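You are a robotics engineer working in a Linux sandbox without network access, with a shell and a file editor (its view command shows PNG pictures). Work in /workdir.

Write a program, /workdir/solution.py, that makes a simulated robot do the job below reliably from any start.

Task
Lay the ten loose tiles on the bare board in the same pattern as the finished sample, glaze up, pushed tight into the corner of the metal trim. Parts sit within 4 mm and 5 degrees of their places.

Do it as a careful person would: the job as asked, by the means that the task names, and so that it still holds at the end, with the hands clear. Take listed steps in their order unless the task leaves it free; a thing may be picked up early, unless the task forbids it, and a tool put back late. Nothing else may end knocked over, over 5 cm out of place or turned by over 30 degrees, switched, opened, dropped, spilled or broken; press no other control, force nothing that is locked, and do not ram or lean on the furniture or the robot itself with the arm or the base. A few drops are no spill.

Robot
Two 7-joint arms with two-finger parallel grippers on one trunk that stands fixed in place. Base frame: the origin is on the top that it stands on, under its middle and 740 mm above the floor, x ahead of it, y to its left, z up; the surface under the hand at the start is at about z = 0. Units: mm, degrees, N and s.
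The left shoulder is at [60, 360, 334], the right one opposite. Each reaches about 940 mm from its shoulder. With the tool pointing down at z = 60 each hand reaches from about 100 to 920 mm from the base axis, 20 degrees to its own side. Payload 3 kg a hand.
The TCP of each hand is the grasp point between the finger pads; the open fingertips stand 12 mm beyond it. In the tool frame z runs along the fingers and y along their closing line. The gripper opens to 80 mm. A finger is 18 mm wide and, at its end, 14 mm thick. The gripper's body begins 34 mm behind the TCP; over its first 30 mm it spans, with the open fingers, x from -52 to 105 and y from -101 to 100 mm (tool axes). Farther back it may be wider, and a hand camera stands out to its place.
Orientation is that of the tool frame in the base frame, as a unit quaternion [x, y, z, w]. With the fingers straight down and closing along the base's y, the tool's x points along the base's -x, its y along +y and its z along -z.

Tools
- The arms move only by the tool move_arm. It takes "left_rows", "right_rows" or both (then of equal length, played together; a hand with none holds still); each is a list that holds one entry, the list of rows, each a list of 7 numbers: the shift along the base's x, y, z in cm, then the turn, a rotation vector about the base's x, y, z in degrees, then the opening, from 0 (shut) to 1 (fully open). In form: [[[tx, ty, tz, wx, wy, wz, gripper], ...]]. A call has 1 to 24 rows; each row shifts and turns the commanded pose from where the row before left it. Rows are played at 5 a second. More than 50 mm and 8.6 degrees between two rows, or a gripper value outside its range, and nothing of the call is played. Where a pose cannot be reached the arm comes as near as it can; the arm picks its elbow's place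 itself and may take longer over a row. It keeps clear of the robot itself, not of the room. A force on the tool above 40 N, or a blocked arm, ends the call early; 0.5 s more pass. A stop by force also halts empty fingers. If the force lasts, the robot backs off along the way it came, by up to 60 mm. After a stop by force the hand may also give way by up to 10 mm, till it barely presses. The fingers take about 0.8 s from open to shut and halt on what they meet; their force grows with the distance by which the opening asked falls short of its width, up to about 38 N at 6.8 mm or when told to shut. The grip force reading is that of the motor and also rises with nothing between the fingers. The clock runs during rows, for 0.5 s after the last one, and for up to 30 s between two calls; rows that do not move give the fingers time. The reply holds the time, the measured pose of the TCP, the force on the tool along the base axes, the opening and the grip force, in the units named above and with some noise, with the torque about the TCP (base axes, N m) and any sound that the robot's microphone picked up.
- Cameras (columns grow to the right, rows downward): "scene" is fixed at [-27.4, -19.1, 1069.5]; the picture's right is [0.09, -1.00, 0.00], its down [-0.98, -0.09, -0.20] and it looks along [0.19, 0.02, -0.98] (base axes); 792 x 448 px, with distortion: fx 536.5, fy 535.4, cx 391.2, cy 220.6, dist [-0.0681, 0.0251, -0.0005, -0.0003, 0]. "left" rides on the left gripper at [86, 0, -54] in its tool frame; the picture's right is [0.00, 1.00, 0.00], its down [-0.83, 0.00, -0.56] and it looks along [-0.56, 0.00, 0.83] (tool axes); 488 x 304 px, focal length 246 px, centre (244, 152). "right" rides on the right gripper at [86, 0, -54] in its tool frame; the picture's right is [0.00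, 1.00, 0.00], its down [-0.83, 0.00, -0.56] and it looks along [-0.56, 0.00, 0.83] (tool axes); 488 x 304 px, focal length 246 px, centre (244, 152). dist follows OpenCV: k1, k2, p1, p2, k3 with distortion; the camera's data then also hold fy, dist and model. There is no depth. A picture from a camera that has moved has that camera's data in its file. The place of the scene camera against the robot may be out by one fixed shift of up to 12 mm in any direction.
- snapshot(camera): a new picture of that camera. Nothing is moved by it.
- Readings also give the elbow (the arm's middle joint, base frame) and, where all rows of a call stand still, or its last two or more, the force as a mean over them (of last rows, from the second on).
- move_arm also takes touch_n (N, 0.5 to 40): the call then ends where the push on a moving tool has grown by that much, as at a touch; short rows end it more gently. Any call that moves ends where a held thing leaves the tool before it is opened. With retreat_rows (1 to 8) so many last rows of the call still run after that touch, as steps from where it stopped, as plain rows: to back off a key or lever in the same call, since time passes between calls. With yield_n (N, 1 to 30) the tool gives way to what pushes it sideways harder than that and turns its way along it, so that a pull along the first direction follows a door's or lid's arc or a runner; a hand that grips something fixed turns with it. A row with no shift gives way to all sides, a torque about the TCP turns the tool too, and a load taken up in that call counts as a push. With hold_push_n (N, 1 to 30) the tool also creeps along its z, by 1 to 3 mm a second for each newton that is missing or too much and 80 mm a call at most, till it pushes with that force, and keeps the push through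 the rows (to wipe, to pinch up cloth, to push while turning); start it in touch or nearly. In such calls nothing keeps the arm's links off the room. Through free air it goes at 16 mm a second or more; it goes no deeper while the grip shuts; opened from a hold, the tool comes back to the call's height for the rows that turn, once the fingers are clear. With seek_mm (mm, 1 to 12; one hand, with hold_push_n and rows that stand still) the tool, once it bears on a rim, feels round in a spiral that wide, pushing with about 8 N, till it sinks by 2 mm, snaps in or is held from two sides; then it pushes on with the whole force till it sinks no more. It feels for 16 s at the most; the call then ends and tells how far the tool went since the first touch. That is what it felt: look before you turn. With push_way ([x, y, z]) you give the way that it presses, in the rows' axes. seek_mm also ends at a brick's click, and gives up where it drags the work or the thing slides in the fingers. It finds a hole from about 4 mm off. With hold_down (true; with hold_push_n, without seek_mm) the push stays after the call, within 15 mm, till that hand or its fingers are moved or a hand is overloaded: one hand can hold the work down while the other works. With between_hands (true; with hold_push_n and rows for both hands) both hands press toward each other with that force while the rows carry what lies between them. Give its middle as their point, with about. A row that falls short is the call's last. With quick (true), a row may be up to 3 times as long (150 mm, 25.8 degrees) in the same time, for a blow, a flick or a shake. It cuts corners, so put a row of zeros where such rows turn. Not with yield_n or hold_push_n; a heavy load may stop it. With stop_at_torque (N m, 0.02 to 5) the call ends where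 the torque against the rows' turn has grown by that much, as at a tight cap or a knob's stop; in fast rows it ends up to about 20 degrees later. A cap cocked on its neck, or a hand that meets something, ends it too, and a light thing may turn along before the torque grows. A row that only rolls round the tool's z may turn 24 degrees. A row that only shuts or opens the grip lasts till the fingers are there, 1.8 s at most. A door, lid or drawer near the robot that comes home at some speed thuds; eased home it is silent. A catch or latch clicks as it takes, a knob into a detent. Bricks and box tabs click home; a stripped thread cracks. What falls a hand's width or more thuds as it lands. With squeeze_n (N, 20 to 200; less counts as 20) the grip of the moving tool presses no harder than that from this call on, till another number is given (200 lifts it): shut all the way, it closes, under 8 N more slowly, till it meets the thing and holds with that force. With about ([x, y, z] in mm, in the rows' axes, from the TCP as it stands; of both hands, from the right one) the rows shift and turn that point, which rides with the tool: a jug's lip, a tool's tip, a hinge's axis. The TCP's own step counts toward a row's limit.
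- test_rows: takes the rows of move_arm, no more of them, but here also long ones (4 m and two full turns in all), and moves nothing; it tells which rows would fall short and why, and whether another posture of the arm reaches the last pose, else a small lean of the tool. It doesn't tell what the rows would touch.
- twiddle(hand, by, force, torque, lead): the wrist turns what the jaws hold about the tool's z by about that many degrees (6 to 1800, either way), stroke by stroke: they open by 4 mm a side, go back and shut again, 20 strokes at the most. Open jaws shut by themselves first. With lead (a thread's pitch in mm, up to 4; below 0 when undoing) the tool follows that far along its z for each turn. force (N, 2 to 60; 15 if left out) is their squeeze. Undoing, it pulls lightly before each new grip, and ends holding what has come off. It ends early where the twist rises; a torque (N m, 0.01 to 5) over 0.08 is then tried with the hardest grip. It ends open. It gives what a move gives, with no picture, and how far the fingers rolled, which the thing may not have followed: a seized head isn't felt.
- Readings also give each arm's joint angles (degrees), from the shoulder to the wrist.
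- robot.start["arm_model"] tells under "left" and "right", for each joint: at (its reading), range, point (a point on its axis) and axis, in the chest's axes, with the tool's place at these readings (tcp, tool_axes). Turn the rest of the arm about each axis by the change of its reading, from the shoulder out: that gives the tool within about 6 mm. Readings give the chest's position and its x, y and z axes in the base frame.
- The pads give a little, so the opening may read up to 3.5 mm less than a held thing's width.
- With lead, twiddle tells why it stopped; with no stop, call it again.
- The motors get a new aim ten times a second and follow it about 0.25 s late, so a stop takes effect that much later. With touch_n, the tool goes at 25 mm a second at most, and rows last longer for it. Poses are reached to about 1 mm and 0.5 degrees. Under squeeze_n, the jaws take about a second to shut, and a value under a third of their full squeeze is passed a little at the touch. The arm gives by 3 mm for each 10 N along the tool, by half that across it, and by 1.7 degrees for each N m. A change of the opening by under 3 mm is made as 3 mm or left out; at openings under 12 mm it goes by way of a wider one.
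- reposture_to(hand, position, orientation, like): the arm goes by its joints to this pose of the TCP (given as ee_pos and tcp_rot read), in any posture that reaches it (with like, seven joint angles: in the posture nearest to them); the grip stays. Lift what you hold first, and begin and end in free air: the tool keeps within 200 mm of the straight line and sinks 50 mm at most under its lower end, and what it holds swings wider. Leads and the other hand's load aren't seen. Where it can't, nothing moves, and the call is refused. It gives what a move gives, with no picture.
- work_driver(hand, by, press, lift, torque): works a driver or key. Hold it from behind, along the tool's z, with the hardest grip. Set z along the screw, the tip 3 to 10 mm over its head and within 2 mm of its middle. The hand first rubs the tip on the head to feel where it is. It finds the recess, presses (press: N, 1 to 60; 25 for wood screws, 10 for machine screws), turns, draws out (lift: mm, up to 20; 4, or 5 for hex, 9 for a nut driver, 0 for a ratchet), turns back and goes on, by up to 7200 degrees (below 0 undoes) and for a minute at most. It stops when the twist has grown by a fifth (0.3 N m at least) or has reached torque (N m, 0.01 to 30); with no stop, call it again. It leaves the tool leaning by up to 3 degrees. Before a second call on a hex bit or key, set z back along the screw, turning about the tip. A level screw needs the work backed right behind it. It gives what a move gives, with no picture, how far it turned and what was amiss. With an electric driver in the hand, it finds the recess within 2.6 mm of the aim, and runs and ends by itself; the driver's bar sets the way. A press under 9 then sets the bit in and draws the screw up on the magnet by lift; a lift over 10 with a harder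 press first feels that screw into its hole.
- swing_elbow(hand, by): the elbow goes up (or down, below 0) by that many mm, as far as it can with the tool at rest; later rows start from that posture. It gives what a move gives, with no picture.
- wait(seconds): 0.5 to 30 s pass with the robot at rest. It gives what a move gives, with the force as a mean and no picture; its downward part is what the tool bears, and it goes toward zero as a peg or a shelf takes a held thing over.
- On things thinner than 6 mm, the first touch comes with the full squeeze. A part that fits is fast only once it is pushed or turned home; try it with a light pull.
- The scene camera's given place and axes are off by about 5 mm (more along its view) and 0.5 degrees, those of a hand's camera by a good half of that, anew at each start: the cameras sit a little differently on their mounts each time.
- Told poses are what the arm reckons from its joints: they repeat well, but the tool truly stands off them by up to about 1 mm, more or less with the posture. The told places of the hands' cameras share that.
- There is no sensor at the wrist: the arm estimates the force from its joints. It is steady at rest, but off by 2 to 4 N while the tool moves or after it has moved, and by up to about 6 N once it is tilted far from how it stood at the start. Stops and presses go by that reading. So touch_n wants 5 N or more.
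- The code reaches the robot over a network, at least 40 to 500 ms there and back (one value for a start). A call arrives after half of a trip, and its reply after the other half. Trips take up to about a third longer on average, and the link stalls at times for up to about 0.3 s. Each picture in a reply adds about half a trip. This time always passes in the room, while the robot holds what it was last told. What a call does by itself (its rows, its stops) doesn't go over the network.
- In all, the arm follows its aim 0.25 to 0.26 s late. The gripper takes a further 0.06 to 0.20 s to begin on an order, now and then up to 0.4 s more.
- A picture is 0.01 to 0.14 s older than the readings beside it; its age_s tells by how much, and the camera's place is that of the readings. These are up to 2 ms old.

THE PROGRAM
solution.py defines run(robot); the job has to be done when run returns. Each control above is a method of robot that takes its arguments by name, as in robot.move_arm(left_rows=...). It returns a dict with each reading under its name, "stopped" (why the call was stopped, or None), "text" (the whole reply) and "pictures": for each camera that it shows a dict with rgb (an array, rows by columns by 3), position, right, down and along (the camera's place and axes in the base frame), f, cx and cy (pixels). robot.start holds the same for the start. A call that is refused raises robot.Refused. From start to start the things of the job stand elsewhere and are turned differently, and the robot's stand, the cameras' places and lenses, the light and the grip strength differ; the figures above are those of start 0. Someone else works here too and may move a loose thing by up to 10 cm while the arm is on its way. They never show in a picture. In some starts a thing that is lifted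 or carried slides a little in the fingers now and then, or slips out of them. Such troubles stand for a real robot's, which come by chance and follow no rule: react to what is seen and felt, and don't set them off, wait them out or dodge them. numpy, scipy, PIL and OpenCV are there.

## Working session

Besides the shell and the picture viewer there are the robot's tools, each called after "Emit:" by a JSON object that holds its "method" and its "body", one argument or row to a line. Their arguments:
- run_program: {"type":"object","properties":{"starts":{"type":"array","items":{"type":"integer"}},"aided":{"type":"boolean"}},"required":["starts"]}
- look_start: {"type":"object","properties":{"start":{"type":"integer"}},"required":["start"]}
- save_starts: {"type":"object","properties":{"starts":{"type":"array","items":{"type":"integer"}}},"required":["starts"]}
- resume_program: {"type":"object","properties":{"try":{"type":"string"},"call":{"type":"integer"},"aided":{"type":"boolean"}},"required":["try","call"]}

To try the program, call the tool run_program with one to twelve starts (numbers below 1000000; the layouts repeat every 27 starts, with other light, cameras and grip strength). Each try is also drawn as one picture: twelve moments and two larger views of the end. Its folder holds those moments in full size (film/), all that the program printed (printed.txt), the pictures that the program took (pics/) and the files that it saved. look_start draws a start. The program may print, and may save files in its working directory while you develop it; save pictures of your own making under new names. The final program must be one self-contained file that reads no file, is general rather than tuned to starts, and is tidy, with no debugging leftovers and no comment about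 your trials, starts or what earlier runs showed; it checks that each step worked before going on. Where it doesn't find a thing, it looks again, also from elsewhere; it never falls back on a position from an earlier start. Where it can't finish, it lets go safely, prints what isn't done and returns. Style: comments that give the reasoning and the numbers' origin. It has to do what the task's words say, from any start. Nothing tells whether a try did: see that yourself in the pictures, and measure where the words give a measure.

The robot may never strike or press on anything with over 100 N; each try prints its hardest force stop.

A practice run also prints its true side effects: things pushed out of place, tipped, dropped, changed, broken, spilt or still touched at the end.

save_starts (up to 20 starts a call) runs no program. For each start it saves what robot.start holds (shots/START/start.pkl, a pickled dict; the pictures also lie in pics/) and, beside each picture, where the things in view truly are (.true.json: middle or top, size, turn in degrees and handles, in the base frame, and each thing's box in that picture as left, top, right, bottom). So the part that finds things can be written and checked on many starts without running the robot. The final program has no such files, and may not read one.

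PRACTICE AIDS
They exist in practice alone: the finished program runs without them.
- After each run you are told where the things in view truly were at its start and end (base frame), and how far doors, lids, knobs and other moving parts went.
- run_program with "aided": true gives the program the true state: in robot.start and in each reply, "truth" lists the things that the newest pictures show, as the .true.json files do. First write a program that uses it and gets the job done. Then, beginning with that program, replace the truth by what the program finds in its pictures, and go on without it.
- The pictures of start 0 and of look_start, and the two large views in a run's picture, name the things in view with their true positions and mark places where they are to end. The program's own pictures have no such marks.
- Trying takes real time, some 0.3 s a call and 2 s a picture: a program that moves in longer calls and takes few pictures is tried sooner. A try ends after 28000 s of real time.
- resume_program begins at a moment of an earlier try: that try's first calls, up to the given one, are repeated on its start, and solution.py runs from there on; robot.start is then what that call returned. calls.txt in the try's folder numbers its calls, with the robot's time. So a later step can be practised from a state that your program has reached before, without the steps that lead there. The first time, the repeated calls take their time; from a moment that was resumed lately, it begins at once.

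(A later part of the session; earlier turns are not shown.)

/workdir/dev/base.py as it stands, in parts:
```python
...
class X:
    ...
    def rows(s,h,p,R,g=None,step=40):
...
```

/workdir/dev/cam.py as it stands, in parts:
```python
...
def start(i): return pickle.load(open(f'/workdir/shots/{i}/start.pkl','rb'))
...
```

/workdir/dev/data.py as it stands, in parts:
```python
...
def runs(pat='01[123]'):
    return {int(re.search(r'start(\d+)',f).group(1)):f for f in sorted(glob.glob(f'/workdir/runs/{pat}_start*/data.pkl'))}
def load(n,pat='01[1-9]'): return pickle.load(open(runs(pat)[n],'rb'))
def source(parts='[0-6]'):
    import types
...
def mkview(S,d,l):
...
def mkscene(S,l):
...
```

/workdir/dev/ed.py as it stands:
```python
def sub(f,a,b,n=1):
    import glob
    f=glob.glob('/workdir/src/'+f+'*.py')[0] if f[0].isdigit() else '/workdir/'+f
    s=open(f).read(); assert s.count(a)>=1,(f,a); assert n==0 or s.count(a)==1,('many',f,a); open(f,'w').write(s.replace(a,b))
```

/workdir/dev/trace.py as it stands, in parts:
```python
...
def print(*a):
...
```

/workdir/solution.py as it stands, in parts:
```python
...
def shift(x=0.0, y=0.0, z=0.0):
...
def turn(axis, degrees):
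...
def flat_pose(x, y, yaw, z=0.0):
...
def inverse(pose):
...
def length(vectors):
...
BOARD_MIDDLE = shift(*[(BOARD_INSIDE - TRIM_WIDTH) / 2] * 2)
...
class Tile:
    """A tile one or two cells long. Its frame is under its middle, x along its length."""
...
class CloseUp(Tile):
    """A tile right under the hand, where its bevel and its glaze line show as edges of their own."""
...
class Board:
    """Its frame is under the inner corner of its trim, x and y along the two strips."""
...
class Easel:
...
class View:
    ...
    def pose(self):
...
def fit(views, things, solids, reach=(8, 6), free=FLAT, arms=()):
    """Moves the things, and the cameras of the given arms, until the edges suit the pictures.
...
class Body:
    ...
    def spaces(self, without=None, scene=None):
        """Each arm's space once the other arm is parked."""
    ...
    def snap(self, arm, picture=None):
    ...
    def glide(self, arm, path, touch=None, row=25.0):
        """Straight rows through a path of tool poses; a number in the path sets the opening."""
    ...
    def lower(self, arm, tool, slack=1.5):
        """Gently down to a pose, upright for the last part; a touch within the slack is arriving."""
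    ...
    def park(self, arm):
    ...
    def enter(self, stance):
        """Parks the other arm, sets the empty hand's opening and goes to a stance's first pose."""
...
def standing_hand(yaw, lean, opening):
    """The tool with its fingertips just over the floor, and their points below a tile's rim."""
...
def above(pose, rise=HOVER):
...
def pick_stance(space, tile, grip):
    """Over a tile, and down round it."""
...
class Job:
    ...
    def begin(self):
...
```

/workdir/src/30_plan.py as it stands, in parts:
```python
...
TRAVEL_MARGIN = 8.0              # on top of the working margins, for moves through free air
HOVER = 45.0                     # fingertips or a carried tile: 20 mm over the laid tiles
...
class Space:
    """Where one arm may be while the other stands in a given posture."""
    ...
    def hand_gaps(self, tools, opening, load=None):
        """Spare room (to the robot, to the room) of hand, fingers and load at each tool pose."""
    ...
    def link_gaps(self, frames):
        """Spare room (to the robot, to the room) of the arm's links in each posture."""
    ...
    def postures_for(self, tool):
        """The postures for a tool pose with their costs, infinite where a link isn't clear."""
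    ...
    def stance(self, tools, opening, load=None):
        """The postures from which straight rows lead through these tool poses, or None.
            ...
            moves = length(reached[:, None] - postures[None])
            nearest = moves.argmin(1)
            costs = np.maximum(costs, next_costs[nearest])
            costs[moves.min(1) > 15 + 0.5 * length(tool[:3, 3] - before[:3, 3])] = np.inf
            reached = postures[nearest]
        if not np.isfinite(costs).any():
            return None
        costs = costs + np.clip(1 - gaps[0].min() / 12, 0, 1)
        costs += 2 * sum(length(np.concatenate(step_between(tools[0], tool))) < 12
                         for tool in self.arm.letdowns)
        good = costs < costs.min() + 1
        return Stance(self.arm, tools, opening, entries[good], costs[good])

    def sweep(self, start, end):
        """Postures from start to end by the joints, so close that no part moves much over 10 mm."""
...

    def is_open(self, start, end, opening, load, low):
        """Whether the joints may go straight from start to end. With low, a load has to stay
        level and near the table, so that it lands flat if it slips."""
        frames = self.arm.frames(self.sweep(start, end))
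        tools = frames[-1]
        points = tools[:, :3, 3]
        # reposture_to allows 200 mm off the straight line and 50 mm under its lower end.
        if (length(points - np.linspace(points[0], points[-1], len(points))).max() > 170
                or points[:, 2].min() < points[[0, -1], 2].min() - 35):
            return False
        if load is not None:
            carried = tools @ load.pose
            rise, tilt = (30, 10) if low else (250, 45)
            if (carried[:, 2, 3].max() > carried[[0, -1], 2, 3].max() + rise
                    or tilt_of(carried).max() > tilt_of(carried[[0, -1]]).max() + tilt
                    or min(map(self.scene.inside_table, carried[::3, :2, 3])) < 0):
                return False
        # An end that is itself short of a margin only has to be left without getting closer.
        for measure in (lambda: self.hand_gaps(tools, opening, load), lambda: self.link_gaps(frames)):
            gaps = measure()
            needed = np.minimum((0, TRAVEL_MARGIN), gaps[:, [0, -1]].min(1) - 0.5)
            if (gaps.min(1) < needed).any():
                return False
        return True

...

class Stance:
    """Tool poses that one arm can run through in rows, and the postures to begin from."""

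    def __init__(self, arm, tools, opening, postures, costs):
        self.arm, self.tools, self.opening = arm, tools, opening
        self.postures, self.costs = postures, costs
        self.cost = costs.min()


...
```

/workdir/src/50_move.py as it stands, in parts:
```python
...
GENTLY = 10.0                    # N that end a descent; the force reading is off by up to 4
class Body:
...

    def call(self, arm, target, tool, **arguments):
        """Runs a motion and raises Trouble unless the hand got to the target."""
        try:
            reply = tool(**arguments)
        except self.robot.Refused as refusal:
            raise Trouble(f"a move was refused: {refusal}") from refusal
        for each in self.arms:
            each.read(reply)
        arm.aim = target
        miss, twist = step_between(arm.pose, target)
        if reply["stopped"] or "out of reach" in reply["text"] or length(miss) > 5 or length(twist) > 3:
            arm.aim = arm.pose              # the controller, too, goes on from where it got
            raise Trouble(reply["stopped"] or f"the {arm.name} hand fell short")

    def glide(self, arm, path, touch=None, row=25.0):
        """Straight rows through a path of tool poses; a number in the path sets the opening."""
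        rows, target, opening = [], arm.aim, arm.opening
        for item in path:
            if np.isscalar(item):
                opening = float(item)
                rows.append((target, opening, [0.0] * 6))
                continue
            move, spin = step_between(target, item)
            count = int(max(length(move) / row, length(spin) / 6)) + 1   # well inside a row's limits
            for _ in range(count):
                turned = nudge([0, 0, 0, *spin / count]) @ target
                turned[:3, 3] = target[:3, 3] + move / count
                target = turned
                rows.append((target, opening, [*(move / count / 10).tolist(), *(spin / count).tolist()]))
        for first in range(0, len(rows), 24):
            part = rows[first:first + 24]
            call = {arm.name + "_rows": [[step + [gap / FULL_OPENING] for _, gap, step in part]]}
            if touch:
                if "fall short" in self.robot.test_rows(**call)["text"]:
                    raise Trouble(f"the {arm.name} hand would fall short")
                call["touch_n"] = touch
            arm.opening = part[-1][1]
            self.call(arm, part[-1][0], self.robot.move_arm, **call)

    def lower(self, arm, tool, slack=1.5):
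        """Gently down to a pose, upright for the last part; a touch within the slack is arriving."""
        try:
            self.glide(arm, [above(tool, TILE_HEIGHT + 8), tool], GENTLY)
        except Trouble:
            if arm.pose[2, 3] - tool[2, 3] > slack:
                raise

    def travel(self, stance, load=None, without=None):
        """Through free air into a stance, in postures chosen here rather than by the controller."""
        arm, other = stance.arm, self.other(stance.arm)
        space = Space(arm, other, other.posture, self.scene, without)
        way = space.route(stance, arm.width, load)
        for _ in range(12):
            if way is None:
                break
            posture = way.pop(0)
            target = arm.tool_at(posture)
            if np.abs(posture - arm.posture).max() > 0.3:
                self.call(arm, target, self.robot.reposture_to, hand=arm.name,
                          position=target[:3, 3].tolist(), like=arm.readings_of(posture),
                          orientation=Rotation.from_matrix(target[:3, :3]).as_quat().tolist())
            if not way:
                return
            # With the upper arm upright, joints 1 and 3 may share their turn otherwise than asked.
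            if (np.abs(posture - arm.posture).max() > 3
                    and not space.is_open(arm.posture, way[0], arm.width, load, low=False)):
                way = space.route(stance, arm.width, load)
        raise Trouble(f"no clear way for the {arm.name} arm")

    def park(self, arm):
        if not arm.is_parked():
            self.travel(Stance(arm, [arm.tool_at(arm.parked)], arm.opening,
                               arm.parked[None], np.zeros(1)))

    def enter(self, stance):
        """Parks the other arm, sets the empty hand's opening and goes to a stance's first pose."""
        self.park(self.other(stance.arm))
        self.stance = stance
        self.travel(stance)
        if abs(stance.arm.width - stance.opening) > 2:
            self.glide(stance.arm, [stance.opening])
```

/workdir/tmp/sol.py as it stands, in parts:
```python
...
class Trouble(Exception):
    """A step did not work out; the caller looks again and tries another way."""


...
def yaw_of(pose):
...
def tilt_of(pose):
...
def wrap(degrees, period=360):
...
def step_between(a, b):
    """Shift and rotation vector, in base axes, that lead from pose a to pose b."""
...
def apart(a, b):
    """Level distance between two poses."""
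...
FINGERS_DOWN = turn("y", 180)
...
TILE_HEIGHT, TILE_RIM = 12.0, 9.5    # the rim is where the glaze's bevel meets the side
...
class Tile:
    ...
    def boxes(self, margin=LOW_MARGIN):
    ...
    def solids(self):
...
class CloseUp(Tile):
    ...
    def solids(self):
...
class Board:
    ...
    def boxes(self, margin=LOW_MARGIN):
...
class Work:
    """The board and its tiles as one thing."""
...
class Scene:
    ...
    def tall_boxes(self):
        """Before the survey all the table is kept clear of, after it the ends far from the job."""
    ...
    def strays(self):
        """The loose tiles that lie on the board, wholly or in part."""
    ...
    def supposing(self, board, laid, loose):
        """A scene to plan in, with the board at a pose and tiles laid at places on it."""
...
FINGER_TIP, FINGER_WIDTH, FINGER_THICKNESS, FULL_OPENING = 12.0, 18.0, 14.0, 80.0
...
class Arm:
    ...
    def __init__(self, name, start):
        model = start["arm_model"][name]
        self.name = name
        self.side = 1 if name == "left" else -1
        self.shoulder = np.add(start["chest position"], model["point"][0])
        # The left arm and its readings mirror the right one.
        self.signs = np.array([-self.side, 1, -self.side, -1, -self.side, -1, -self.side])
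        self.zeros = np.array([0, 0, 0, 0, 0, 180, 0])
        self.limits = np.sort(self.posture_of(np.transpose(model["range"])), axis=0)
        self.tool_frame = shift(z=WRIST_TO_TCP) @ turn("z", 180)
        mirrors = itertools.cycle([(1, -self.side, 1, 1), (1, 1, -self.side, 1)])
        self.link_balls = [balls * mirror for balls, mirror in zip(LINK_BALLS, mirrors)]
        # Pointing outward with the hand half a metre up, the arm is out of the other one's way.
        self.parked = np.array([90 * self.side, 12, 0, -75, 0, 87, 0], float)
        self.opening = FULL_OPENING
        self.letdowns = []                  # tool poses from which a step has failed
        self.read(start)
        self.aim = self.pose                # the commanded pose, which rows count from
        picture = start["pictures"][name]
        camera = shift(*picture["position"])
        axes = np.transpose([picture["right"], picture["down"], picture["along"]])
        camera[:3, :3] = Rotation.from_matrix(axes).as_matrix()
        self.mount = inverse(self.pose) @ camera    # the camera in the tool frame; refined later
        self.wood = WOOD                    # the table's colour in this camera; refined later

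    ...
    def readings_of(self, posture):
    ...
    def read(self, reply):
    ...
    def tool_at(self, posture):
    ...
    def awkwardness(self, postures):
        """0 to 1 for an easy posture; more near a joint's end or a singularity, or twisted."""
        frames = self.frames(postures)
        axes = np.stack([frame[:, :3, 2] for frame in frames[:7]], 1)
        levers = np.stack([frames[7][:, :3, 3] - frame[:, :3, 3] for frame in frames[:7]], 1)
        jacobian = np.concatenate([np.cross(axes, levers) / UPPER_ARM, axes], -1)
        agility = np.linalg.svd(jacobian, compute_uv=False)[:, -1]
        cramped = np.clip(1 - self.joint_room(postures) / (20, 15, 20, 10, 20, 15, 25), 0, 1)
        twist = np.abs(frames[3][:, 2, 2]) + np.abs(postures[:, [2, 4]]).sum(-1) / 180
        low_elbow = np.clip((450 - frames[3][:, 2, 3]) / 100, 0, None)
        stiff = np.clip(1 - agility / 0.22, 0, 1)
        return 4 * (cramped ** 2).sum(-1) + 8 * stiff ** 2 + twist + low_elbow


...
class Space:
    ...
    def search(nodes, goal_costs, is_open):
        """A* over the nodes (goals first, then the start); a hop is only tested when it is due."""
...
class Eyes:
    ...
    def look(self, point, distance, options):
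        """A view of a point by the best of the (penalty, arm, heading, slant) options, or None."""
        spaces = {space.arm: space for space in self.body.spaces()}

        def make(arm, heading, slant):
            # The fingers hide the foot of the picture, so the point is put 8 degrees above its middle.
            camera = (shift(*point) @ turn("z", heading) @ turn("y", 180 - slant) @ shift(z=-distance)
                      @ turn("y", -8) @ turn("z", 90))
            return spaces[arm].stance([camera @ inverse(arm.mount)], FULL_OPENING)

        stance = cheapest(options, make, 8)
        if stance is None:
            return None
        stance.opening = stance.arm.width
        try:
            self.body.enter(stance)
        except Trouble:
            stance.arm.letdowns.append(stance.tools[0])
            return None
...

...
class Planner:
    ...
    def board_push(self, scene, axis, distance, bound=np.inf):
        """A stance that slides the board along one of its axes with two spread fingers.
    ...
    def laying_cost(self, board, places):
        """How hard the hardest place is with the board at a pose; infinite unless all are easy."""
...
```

View /workdir/tmp/o.png

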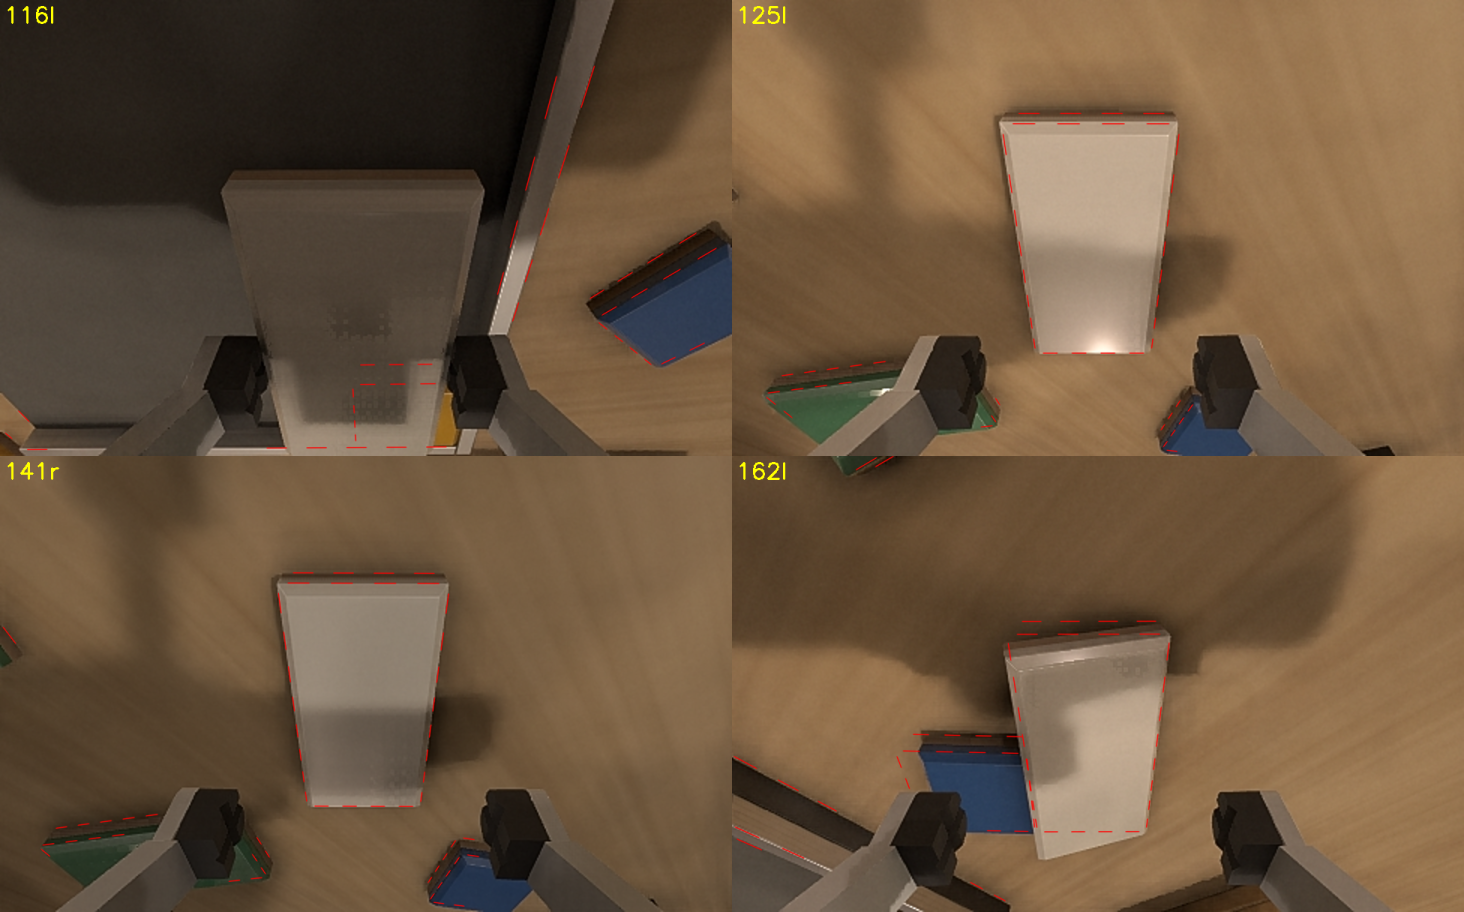

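```bash
cd /workdir; cat src/[0-9]*.py > solution.py; cat >> solution.py <<'E'

def true_scene(job,truth):
    sc=job.scene; sc.clutter=[]; sc.loose=[]; sc.table=np.float32([[[-150,-1100]],[[750,-1100]],[[750,1100]],[[-150,1100]]])
    for t in truth:
        P=flat_pose(*t['centre'][:2],t['yaw'])
        if 'board' in t['name']: sc.board=Board(P@turn('z',-90)@inverse(BOARD_MIDDLE))
        elif 'sample' in t['name']: sc.easel=Easel(P@turn('z',90))
        elif 'tile' in t['name'] and t['centre'][2]<10: sc.loose.append(Tile(t['name'].split()[0],P))
def run(robot):
    global TIP_CLEARANCE
    TIP_CLEARANCE=0.8
    job=Job(robot); job.begin(); true_scene(job,robot.start['truth']); B=job.body
    tile=min([t for t in job.scene.loose if t.cells==2],key=lambda t:length(t.pose[:2,3]-(480,-380)))
    arm=B.arms[1]; B.park(B.arms[0]); out=open('log.txt','w')
    for lean in (0,15,-15,30,40):
        tool,pts=standing_hand(0,lean,0); st=pick_stance(B.spaces(tile)[1],tile,tool)
        if not st: continue
        B.enter(st); base=st.tools[-1]@inverse(tool); res=[]
        for off in (0,-3,3,-6,6,-12,12,-24,24):
            try:
                at=base@shift(off)@tool
                B.lower(arm,at,3); z=arm.pose[2,3]-at[2,3]; B.glide(arm,[0]); w=arm.width; B.glide(arm,[above(at,70)]); robot.wait(seconds=6)
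                t=min([t for t in robot.snapshot(camera='right')['truth'] if 'oblong' in t['name']],key=lambda t:length(t['centre'][:2]-base[:2,3]))
                res.append(f"{off}:{t['tilt']}/{t['centre'][2]-76:.0f}")
                B.lower(arm,at,8); B.glide(arm,[70.]); B.glide(arm,[above(at)])
                c=CloseUp(tile.at(base)); fit([B.snap(arm)],[c],list,(12,5)); base=c.pose
            except Trouble as e: res.append(f"{off}:{str(e)[:20]}"); B.glide(arm,[70.]); B.glide(arm,[above(at)])
        tile.pose=base
        print(lean,round(tool[2,3],1),round(-pts[:,0].mean(),1),w,*res)
E
```

```text
(no output)
```

Emit:
{"method": "run_program", "body": {
  "starts": [135,137],
  "aided": true
}}

```text
start 135: the program ran to its end; ended at 628 s after 359 calls; force stops 2, the hardest at 40 N; side effects: none; picture: runs/018_start135/film.png
truly, at the start (base frame, mm): bare backer board middle [283.0, -122.0, 12.0], turned -90.0 degrees; yellow square tile middle [309.0, -283.0, 6.0], turned 7.0 degrees; white oblong tile middle [250.0, 44.0, 6.0], turned -178.0 degrees; white oblong tile middle [253.0, -416.0, 6.0], turned -25.0 degrees; blue square tile middle [515.0, 73.0, 6.0], turned 127.0 degrees; blue square tile middle [361.0, -430.0, 6.0], turned -9.0 degrees; green oblong tile middle [343.0, 307.0, 6.0], turned -42.0 degrees; green oblong tile middle [193.0, -310.0, 6.0], turned 16.0 degrees; green oblong tile middle [145.0, 171.0, 6.0], turned -64.0 degrees; yellow square tile middle [329.0, 113.0, 6.0], turned 87.0 degrees; white oblong tile middle [498.0, -375.0, 6.0], turned -128.0 degrees; tile sample middle [522.0, -115.0, 127.0], turned -90.0 degrees
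truly, at the end (base frame, mm): bare backer board middle [283.0, -122.0, 12.0], turned -90.0 degrees; yellow square tile middle [309.0, -283.0, 6.0], turned 7.0 degrees; white oblong tile middle [250.0, 44.0, 6.0], turned -178.0 degrees; white oblong tile middle [253.0, -416.0, 6.0], turned -25.0 degrees; blue square tile middle [515.0, 73.0, 6.0], turned 127.0 degrees; blue square tile middle [361.0, -430.0, 6.0], turned -9.0 degrees; green oblong tile middle [343.0, 307.0, 6.0], turned -42.0 degrees; green oblong tile middle [193.0, -310.0, 6.0], turned 16.0 degrees; green oblong tile middle [145.0, 171.0, 6.0], turned -64.0 degrees; yellow square tile middle [329.0, 113.0, 6.0], turned 87.0 degrees; white oblong tile middle [565.0, -431.0, 6.0], turned -130.0 degrees; tile sample middle [522.0, -115.0, 127.0], turned -90.0 degrees
0 12.8 -0.0 0.0 0:0/-70 -3:0/-70 3:0/-70 -6:0/-70 6:0/-70 -12:0/-70 12:0/-70 -24:0/-70 24:0/-70
15 14.7 1.3 0.0 0:0/-70 -3:0/-70 3:0/-70 -6:0/-70 6:0/-70 -12:0/-70 12:0/-70 -24:0/-70 24:0/-70
-15 14.7 -1.3 0.0 0:0/-70 -3:0/-70 3:0/-70 -6:0/-70 6:0/-70 -12:stopped in row 3 (ri 12:0/-70 -24:stopped in row 3 (ri 24:stopped in row 4 (ri
30 15.7 2.0 0.0 0:stopped in row 2 (ri -3:stopped in row 3 (ri 3:stopped in row 3 (ri -6:stopped in row 3 (ri 6:stopped in row 3 (ri -12:stopped in row 3 (ri 12:stopped in row 3 (ri -24:stopped in row 3 (ri 24:stopped in row 4 (ri
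40 15.8 1.9 0.0 0:stopped in row 2 (ri -3:stopped in row 3 (ri 3:stopped in row 3 (ri -6:stopped in row 3 (ri 6:stopped in row 3 (ri -12:stopped in row 3 (ri 12:stopped in row 3 (ri -24:stopped in row 3 (ri 24:stopped in row 4 (ri

start 137: the program ran to its end; ended at 851 s after 505 calls; force stops 1, the hardest at 40 N; side effects: none; picture: runs/018_start137/film.png
truly, at the start (base frame, mm): bare backer board middle [229.0, -48.0, 12.0], turned 165.0 degrees; yellow square tile middle [440.0, -410.0, 6.0], turned 142.0 degrees; white oblong tile middle [324.0, 172.0, 6.0], turned 170.0 degrees; white oblong tile middle [464.0, -268.0, 6.0], turned 91.0 degrees; blue square tile middle [474.0, 335.0, 6.0], turned 96.0 degrees; blue square tile middle [342.0, -253.0, 6.0], turned -81.0 degrees; green oblong tile middle [371.0, 381.0, 6.0], turned -108.0 degrees; green oblong tile middle [167.0, -270.0, 6.0], turned 79.0 degrees; green oblong tile middle [202.0, 238.0, 6.0], turned 2.0 degrees; yellow square tile middle [496.0, 172.0, 6.0], turned 173.0 degrees; white oblong tile middle [310.0, -423.0, 6.0], turned -126.0 degrees; tile sample middle [527.0, -17.0, 127.0], turned -90.0 degrees
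truly, at the end (base frame, mm): bare backer board middle [229.0, -48.0, 12.0], turned 165.0 degrees; yellow square tile middle [440.0, -410.0, 6.0], turned 142.0 degrees; white oblong tile middle [324.0, 172.0, 6.0], turned 170.0 degrees; white oblong tile middle [454.0, -264.0, 6.0], turned 91.0 degrees; blue square tile middle [474.0, 335.0, 6.0], turned 96.0 degrees; blue square tile middle [342.0, -253.0, 6.0], turned -81.0 degrees; green oblong tile middle [371.0, 381.0, 6.0], turned -108.0 degrees; green oblong tile middle [167.0, -270.0, 6.0], turned 79.0 degrees; green oblong tile middle [202.0, 238.0, 6.0], turned 2.0 degrees; yellow square tile middle [496.0, 172.0, 6.0], turned 173.0 degrees; white oblong tile middle [310.0, -423.0, 6.0], turned -126.0 degrees; tile sample middle [527.0, -17.0, 127.0], turned -90.0 degrees; red wing handle middle [370.0, -580.0, 13.0], turned -82.0 degrees; valve actuator middle [270.0, -605.0, 28.0], turned -90.0 degrees; valve actuator middle [340.0, -670.0, 28.0], turned -90.0 degrees; blue wing handle middle [420.0, -690.0, 13.0], turned -82.0 degrees
0 12.8 -0.0 50.4 0:0/0 -3:0/0 3:0/0 -6:0/0 6:0/0 -12:0/0 12:0/-1 -24:0/-1 24:0/-1
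15 14.7 1.3 50.4 0:0/0 -3:0/0 3:0/0 -6:0/-1 6:0/0 -12:0/0 12:0/0 -24:0/0 24:0/-1
-15 14.7 -1.3 50.4 0:0/0 -3:0/0 3:0/0 -6:0/0 6:0/0 -12:0/-1 12:0/0 -24:0/-1 24:0/0
30 15.7 2.0 50.4 0:0/0 -3:0/0 3:0/0 -6:0/0 6:0/0 -12:0/0 12:0/-1 -24:0/-1 24:0/0
40 15.8 1.9 50.4 0:0/0 -3:0/0 3:0/0 -6:0/0 6:0/0 -12:0/-1 12:0/0 -24:0/0 24:0/-1
```

```bash
cd /workdir; ls start0/pics shots/0/pics; python3 - <<'E'
import json,glob,numpy as np
np.set_printoptions(precision=2,suppress=True,linewidth=200)
f=glob.glob('shots/0/pics/*scene*.true.json')[0]; t=json.load(open(f)); t=t if isinstance(t,list) else t.get('things',t)
print([x['name'] for x in t]); print(t[0]); print([x for x in t if 'sample' in x['name']][:2])
E
python3 -c "
import cv2
im=cv2.imread('/workdir/start0/pics/000_scene.png'); print(im.shape)"
```

```text
shots/0/pics:
000_left.json
000_left.png
000_left.true.json
000_right.json
000_right.png
000_right.true.json
000_scene.json
000_scene.png
000_scene.true.json

start0/pics:
000_left.json
000_left.png
000_right.json
000_right.png
000_scene.json
000_scene.png
['bare backer board', 'yellow square tile', 'white oblong tile', 'white oblong tile', 'blue square tile', 'blue square tile', 'green oblong tile', 'green oblong tile', 'green oblong tile', 'yellow square tile', 'white oblong tile', 'tile sample']
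{'name': 'bare backer board', 'centre': [283.0, -122.0, 12.0], 'size': [226.0, 226.0, 24.0], 'yaw': -90.0, 'tilt': 0, 'foot_top_z': [0.0, 24.0], 'box': [394, 122, 512, 241]}
[{'name': 'tile sample', 'centre': [522.0, -115.0, 127.0], 'size': [240.0, 200.0, 254.0], 'yaw': -90.0, 'tilt': 0, 'foot_top_z': [0.0, 254.0], 'box': [397, -15, 529, 125]}]
(448, 792, 3)
```

View /workdir/runs/017_start135/film.png

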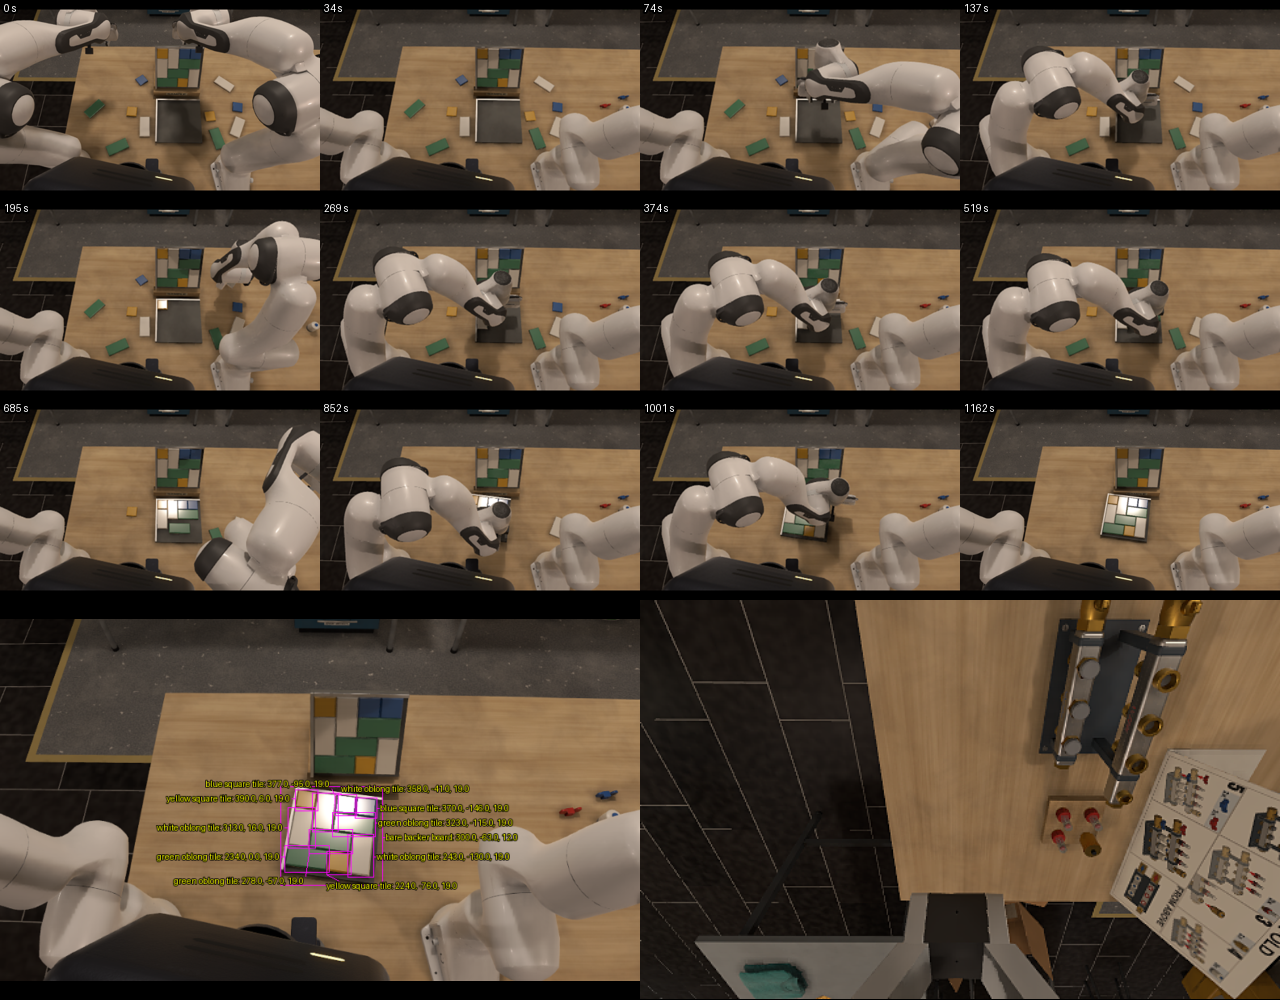

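```bash
cd /workdir; cat > tmp/m1.py <<'E'
import sys; sys.path.insert(0,'dev')
from data import *
import numpy as np, pickle, collections
np.set_printoptions(precision=2,suppress=True,linewidth=200)
S=source()
PL=[('yellow',25.5,25.5,0),('white',102.5,25.5,0),('white',51.5,76.5,0),('blue',25.5,127.5,0),('blue',25.5,178.5,0),('green',76.5,153.5,90),('green',128.5,102.5,90),('green',179.5,51.5,90),('yellow',179.5,128.5,0),('white',153.5,179.5,0)]
places=[S.Tile(c,S.flat_pose(x,y,a,S.BOARD_TOP)) for c,x,y,a in PL]
E=collections.defaultdict(list)
for pat in ('015','017'):
  for n in runs(pat):
    d=load(n,pat); log=open(runs(pat)[n].replace('data.pkl','log.txt')).read()
    for l in d['log']:
        if not re.search(r'\[%s \d+s\] inspect'%l['tag'],log): continue
        v=mkview(S,d,l); sc=mkscene(S,l); k=len(sc.laid)+len(sc.strays())
        if k==0: continue
        sc=sc.supposing(sc.board.pose,places[:k],[t for t in sc.loose if t not in sc.strays()])
        for wname,tl in (('all',sc.laid[:-1]),('board',[])):
            w=S.Work(sc.board,tl); sol=sc.solids([sc.board]+tl); S.fit([v],[w],lambda:sol,(12,4))
            s2=sc.supposing(w.pose,places[:k],sc.loose)
            for cn,C in (('T',lambda t:t.at(t.pose)),('C',S.CloseUp)):
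                for en,so in (('any',s2.solids([s2.laid[-1]])),('exp',s2.board.boxes(3)[1:]+s2.board.solids()+[b for t in s2.laid[:-1] for b in t.boxes(3)])):
                  for off in (0,2.5):
                    t=C(s2.laid[-1]); t.pose=t.pose@S.shift(off,-off); S.fit([v],[t],lambda:so,(6,5)); P=S.inverse(w.pose)@t.pose
                    E[wname,cn,en].append([*(P-places[k-1].pose)[:2,3],S.wrap(S.yaw_of(P),90)])
for k,e in E.items():
    e=np.array(e); print(k,len(e),e.mean(0),e.std(0),np.percentile(np.abs(e),95,axis=0),np.abs(e).max(0))
E
python3 tmp/m1.py
```

```text
('all', 'T', 'any') 174 [-0.38 -0.53 -0.05] [1.08 1.06 0.5 ] [2.84 2.77 1.2 ] [4.2  3.21 2.03]
('all', 'T', 'exp') 174 [-0.38 -0.28 -0.01] [1.24 0.86 0.4 ] [4.04 2.07 0.99] [4.28 2.94 1.36]
('all', 'C', 'any') 174 [-0.37  0.09 -0.1 ] [0.77 0.8  0.63] [1.66 1.78 1.49] [2.57 2.88 2.5 ]
('all', 'C', 'exp') 174 [-0.34  0.05  0.05] [0.7  0.62 0.48] [1.56 1.12 1.19] [2.08 1.77 2.04]
('board', 'T', 'any') 174 [-0.48 -0.52 -0.05] [1.05 1.08 0.49] [2.89 2.77 1.2 ] [4.33 3.24 2.04]
('board', 'T', 'exp') 174 [-0.51 -0.35 -0.03] [1.18 0.85 0.42] [4.09 2.19 1.02] [4.33 2.8  1.92]
('board', 'C', 'any') 174 [-0.47  0.05 -0.13] [0.75 0.81 0.52] [1.73 1.78 1.28] [2.6  3.16 2.61]
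('board', 'C', 'exp') 174 [-0.46  0.    0.05] [0.66 0.6  0.47] [1.67 1.13 1.17] [1.74 1.96 2.32]
```

```bash
cd /workdir; python3 - <<'E'
import sys; sys.path.insert(0,'dev')
from ed import sub
s=open('src/30_plan.py').read()
a=s.index('    def is_open(self'); b=s.index('class Stance:')
s=s[:a]+'''    def is_clear(self, frames, opening, load, margin=TRAVEL_MARGIN):
        """Whether a sweep keeps its margins. An end that is short of one is left, not neared."""
        for measure in (lambda: self.hand_gaps(frames[-1], opening, load), lambda: self.link_gaps(frames)):
            gaps = measure()
            if (gaps.min(1) < np.minimum((0, TRAVEL_MARGIN), gaps[:, [0, -1]].min(1) - 0.5)
                    + (margin - TRAVEL_MARGIN)).any():
                return False
        return True

    def hops(self, start, end, opening, load, halvings=3):
        """The postures by which reposture_to gets from start to end in the clear, or None.

        It allows 200 mm off the straight line and 50 mm under its lower end, and refuses to tilt a
        load by more than about 9 degrees. A load is also kept low and over the table, so that it
        lands flat if it slips. A hop that breaks one of these rules is halved.
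        """
        frames = self.arm.frames(self.sweep(start, end))
        points, middle = frames[-1][:, :3, 3], (start + end) / 2
        detour = points - np.linspace(points[0], points[-1], len(points))
        fine = length(detour).max() < 170 and points[:, 2].min() > points[[0, -1], 2].min() - 35
        if load is not None:
            carried = frames[-1] @ load.pose
            if min(map(self.scene.inside_table, carried[::3, :2, 3])) < 0:
                return None
            fine &= tilt_of(carried).max() < 6 and -6 < detour[:, 2].min() and detour[:, 2].max() < 20
        if fine:
            return [end] if self.is_clear(frames, opening, load) else None
        if not halvings:
            return None
        if load is not None:
            halfway = carried[len(carried) // 2]
            level = flat_pose(*halfway[:2, 3], yaw_of(halfway), carried[[0, -1], 2, 3].mean())
            postures = self.arm.postures_for(level @ inverse(load.pose))
            near = postures[length(postures - middle) < 0.4 * length(end - start)]
            if not len(near):
                return None
            middle = near[length(near - middle).argmin()]
        first = self.hops(start, middle, opening, load, halvings - 1)
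        second = first and self.hops(middle, end, opening, load, halvings - 1)
        return second and first + second

    def waypoints(self, start, goal, opening, load, low):
        """Clear postures scattered between two tool poses, and above them."""
        grip, chance = inverse(load.pose) if load is not None else FINGERS_DOWN, self.arm.chance
        rises = (0, 15) if low else (0, 60, 160, 300)
        tools = [shift(z=rise) @ end for end in (start, goal) for rise in rises]
        for _ in range(70):
            x, y, z = start[:3, 3] + chance.uniform() * (goal - start)[:3, 3] + chance.normal(0, 130, 3)
            z = HOVER if low else chance.uniform(100, max(380, z))
            tools.append(flat_pose(x, y, chance.uniform(-180, 180), z) @ grip)
        gaps = self.hand_gaps(np.array(tools), opening, load)
        found = []
        for tool in itertools.compress(tools, (gaps[0] > 0) & (gaps[1] > TRAVEL_MARGIN)):
            postures, costs = self.postures_for(tool)
            order = np.argsort(costs + chance.uniform(0, 1, len(costs)))[:2]
            found += [postures[i] for i in order if costs[i] < 5]
        return found

    def route(self, stance, opening, load=None):
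        """Postures that lead from the present one into a stance, or None."""
        def hops(a, b):
            refused = any(length(a - c) + length(b - d) < 20 for c, d in self.arm.refusals)
            return None if refused else self.hops(a, b, opening, load)

        start = self.arm.posture
        order = np.argsort(stance.costs + length(stance.postures - start) / 300)[:12:2]
        goals, costs = stance.postures[order], stance.costs[order]
        way = hops(start, goals[0])
        for _ in range(3):
            if way:
                break
            between = self.waypoints(self.arm.pose, stance.tools[0], opening, load, load is not None)
            way = self.search(np.array([*goals, start, *between]), 300 * costs, hops)
        return way

    @staticmethod
    def search(nodes, goal_costs, hops):
        """A* over the nodes (goals first, then the start); a link is only tested when it is due."""
        goals = len(goal_costs)
        efforts = length(nodes[:, None] - nodes[None]) + 30
        to_go = (efforts[:, :goals] + goal_costs).min(1)
        to_go[:goals] = goal_costs
        queue, ways, tests = [(0.0, 0.0, goals, goals)], {}, 0
        while queue and tests < 400:
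            _, spent, node, parent = heapq.heappop(queue)
            if node in ways:
                continue
            tests += 1
            link = hops(nodes[parent], nodes[node]) if ways else []
            if link is None:
                continue
            ways[node] = ways.get(parent, []) + link
            if node < goals:
                return ways[node]
            for following in np.argsort(efforts[node])[:25].tolist() + list(range(goals)):
                if following not in ways:
                    total = spent + efforts[node, following]
                    heapq.heappush(queue, (total + 1.5 * to_go[following], total, following, node))
        return None


'''+s[b:]
open('src/30_plan.py','w').write(s)
sub('30','''        costs += 2 * sum(length(np.concatenate(step_between(tools[0], tool))) < 12
                         for tool in self.arm.letdowns)''','''        costs += sum(blame for tool, blame in self.arm.letdowns if apart(tool, tools[0]) < 12
                     and length(np.concatenate(step_between(tools[0], tool))) < 12)''')
sub('20','''        self.letdowns = []                  # tool poses from which a step has failed
''','''        self.letdowns = []                  # (tool pose, blame) where a step has failed
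        self.refusals = []                  # pairs of postures that the controller wouldn't link
        self.chance = np.random.default_rng(0)
''')
sub('20','''        stiff = np.clip(1 - agility / 0.22, 0, 1)
        return 4 * (cramped ** 2).sum(-1) + 8 * stiff ** 2 + twist + low_elbow''','''        leaning_back = np.clip((-35 - postures[:, 1]) / 8, 0, None)
        stiff = np.clip(1 - agility / 0.22, 0, 1)
        return 4 * (cramped ** 2).sum(-1) + 8 * stiff ** 2 + twist + low_elbow + leaning_back''')
sub('00','''    """A step did not work out; the caller looks again and tries another way."""
''','''    """A step did not work out; the robot looks again and tries anew."""

    blame = 0.3                  # added to that way's cost: enough to try an equally good one


class Blocked(Trouble):
    """A move did not work out, so that way is to be shunned."""

    blame = 2.5
''')
s=open('src/50_move.py').read()
a=s.index('    def call(self'); b=s.index('    def glide(')
s=s[:a]+'''    def call(self, arm, target, tool, **arguments):
        """Runs a motion and raises Trouble unless the hand got to the target."""
        reply = tool(**arguments)
        for each in self.arms:
            each.read(reply)
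        arm.aim = target
        miss, twist = step_between(arm.pose, target)
        if reply["stopped"] or "out of reach" in reply["text"] or length(miss) > 5 or length(twist) > 3:
            arm.aim = arm.pose              # the controller, too, goes on from where it got
            if "left the tool" in str(reply["stopped"]):
                raise Trouble("a tile slipped out of the fingers")
            raise Blocked(reply["stopped"] or f"the {arm.name} hand fell short")

'''+s[b:]
a=s.index('        for first in range(0, len(rows), 24)'); b=s.index('    def park(')
s=s[:a]+'''        for first in range(0, len(rows), 24):
            part = rows[first:first + 24]
            call = {arm.name + "_rows": [[step + [gap / FULL_OPENING] for _, gap, step in part]]}
            try:
                if feel and "fall short" in self.robot.test_rows(**call)["text"]:
                    raise Blocked(f"the {arm.name} hand would fall short")
                arm.opening = part[-1][1]
                self.call(arm, part[-1][0], self.robot.move_arm, **call, **feel)
            except self.robot.Refused as refusal:
                raise Blocked(f"a move was refused: {refusal}") from refusal

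    def lower(self, arm, tool, slack=2.0):
        """Straight down to a pose. Within the slack the hand creeps, and a touch is arriving."""
        creep = [above(tool, rise) for rise in np.linspace(slack, 0, int(slack) + 1)]
        try:
            self.glide(arm, [above(tool, TILE_HEIGHT + 8), *creep], touch_n=GENTLY)
        except Blocked:
            if arm.pose[2, 3] - tool[2, 3] > slack:
                raise

    def hop(self, arm, posture):
        """Goes to a posture by the joints. Tells whether the controller agreed to."""
        target = arm.tool_at(posture)
        try:
            if np.abs(posture - arm.posture).max() > 0.3:
                self.call(arm, target, self.robot.reposture_to, hand=arm.name,
                          position=target[:3, 3].tolist(), like=arm.readings_of(posture),
                          orientation=Rotation.from_matrix(target[:3, :3]).as_quat().tolist())
        except self.robot.Refused:
            arm.refusals.append((arm.posture, posture))
            return False
        return True

    def travel(self, stance, load=None):
        """Through free air into a stance, in postures chosen here rather than by the controller."""
        arm, other = stance.arm, self.other(stance.arm)
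        space = Space(arm, other, other.posture, self.scene)
        self.stance = stance
        for _ in range(5):
            way = space.route(stance, arm.width, load)
            if way is None:
                break
            # The joints may share a turn a little otherwise than asked, so each hop is checked anew.
            if all(space.is_clear(arm.frames(space.sweep(arm.posture, posture)), arm.width, load,
                                  TRAVEL_MARGIN / 2) and self.hop(arm, posture) for posture in way):
                return
        raise Blocked(f"no clear way for the {arm.name} arm")

'''+s[b:]
open('src/50_move.py','w').write(s)
sub('50','def glide(self, arm, path, touch=None, row=25.0):','def glide(self, arm, path, row=25.0, **feel):')
sub('50','''        self.stance = stance
        self.travel(stance)
''','''        self.travel(stance)
''')
sub('58','letdowns.append(stance.tools[0])','letdowns.append((stance.tools[0], Blocked.blame))')
E
cat > tmp/w1.py <<'E'
import sys; sys.path.insert(0,'dev')
from data import *
import numpy as np, time
S=source()
class R: pass
def mkjob(n,pat,tag):
    d=load(n,pat); l=[l for l in d['log'] if int(l['tag'])>=tag][0]; mkview(S,d,l); r=R(); r.start=d['start']; J=S.Job(r); J.scene.__dict__.update(mkscene(S,l).__dict__)
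    for a in J.body.arms: a.posture=l['Q'][a.name]; a.pose=a.tool_at(a.posture)
    return J
PL=[('yellow',25.5,25.5,0),('white',102.5,25.5,0),('white',51.5,76.5,0),('blue',25.5,127.5,0),('blue',25.5,178.5,0),('green',76.5,153.5,90),('green',128.5,102.5,90),('green',179.5,51.5,90),('yellow',179.5,128.5,0),('white',153.5,179.5,0)]
places=[S.Tile(c,S.flat_pose(x,y,a,S.BOARD_TOP)) for c,x,y,a in PL]
if __name__=='__main__':
    J=mkjob(136,'017',60); P=J.planner; home=J.scene.board.pose
    print([(p[:2,3].round().tolist(),(2*h).round().tolist()) for p,h in J.scene.tall_boxes()]); print(S.yaw_of(home))
    ds=[-300,-250,-200,-160,-120,-80,-50,-24,0,24,50,80,120,160,200,250,300]
    for b in [-80,-50,-24,0,24]:
        print(b,[round(float(P.laying_cost(home@S.shift(a,b),places)),1) for a in ds])
    for a in (-160,160):
      for laid in ([],places):
        print(a,len(laid),[(s:=P.board_push(J.scene.supposing(home@S.shift(x),laid,[]),0,np.sign(a)*40)) and round(s.cost,1) for x in range(-240,241,40)])
E
python3 tmp/w1.py
```

```text
[([96.0, 96.0], [122.0, 74.0, 92.0]), ([108.0, -27.0], [152.0, 182.0, 172.0]), ([342.0, 912.0], [714.0, 426.0, 362.0]), ([279.0, -630.0], [320.0, 434.0, 262.0]), ([249.0, -369.0], [44.0, 56.0, 92.0]), ([270.0, -948.0], [38.0, 50.0, 62.0]), ([270.0, -291.0], [38.0, 44.0, 92.0]), ([333.0, 33.0], [68.0, 68.0, 92.0]), ([330.0, -972.0], [58.0, 82.0, 102.0]), ([339.0, -357.0], [44.0, 44.0, 92.0]), ([432.0, 288.0], [74.0, 74.0, 82.0]), ([477.0, -36.0], [116.0, 98.0, 82.0]), ([570.0, -963.0], [534.0, 708.0, 362.0]), ([633.0, 927.0], [396.0, 468.0, 362.0]), ([711.0, 861.0], [150.0, 186.0, 212.0]), ([578.0, 248.0], [214.0, 254.0, 27.0]), ([495.0, 246.0], [48.0, 254.0, 60.0]), ([615.0, 249.0], [89.0, 240.0, 214.0]), ([559.0, 248.0], [242.0, 242.0, 38.0]),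 ([350.0, -965.0], [1500.0, 1070.0, 340.0]), ([350.0, 1218.0], [1500.0, 563.0, 340.0])]
87.10871785063333
-80 [inf, inf, inf, inf, inf, inf, inf, inf, inf, inf, inf, inf, inf, inf, inf, inf, inf]
-50 [inf, inf, inf, inf, inf, inf, inf, inf, inf, inf, inf, inf, inf, inf, inf, inf, inf]
-24 [inf, inf, inf, inf, inf, inf, inf, inf, inf, inf, inf, inf, inf, inf, inf, inf, inf]
0 [inf, inf, inf, inf, inf, inf, inf, inf, inf, inf, inf, inf, inf, inf, inf, inf, inf]
24 [inf, inf, inf, inf, inf, inf, inf, inf, inf, inf, inf, inf, inf, inf, inf, inf, inf]
-160 0 [np.float64(2.9), np.float64(0.3), np.float64(0.0), np.float64(4.7), None, None, np.float64(1.3), np.float64(0.0), np.float64(1.2), np.float64(4.4), np.float64(3.7), np.float64(3.9), np.float64(3.7)]
-160 10 [None, None, None, None, None, None, None, None, None, None, None, None, None]
160 0 [None, None, None, None, None, np.float64(5.6), np.float64(0.0), np.float64(0.0), np.float64(2.0), None, None, None, np.float64(5.0)]
160 10 [None, None, None, None, None, None, None, None, None, None, None, None, None]
```

```bash
cd /workdir; head -3 runs/017_start136/log.txt | cut -c1-200; python3 tmp/v.py 017 136 1-40
```

```text
[51 79s] refused right [  30.6  -29.5    8.6 -143.8    4.7  114.5  -16.9] [ -55.   -69.8    0.  -132.2    0.    62.3    2. ]
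[58 92s] get_to_know easel [578.  248.    0.    1.2   0. ] board [250.5 291.    0.   87.1   0. ] missing ['blue', 'blue', 'green', 'white', 'white'] clutter [([96.0, 96.0], [122.0, 74.0, 92.0]), ([108
[58 92s] working_spot None (29s)
```

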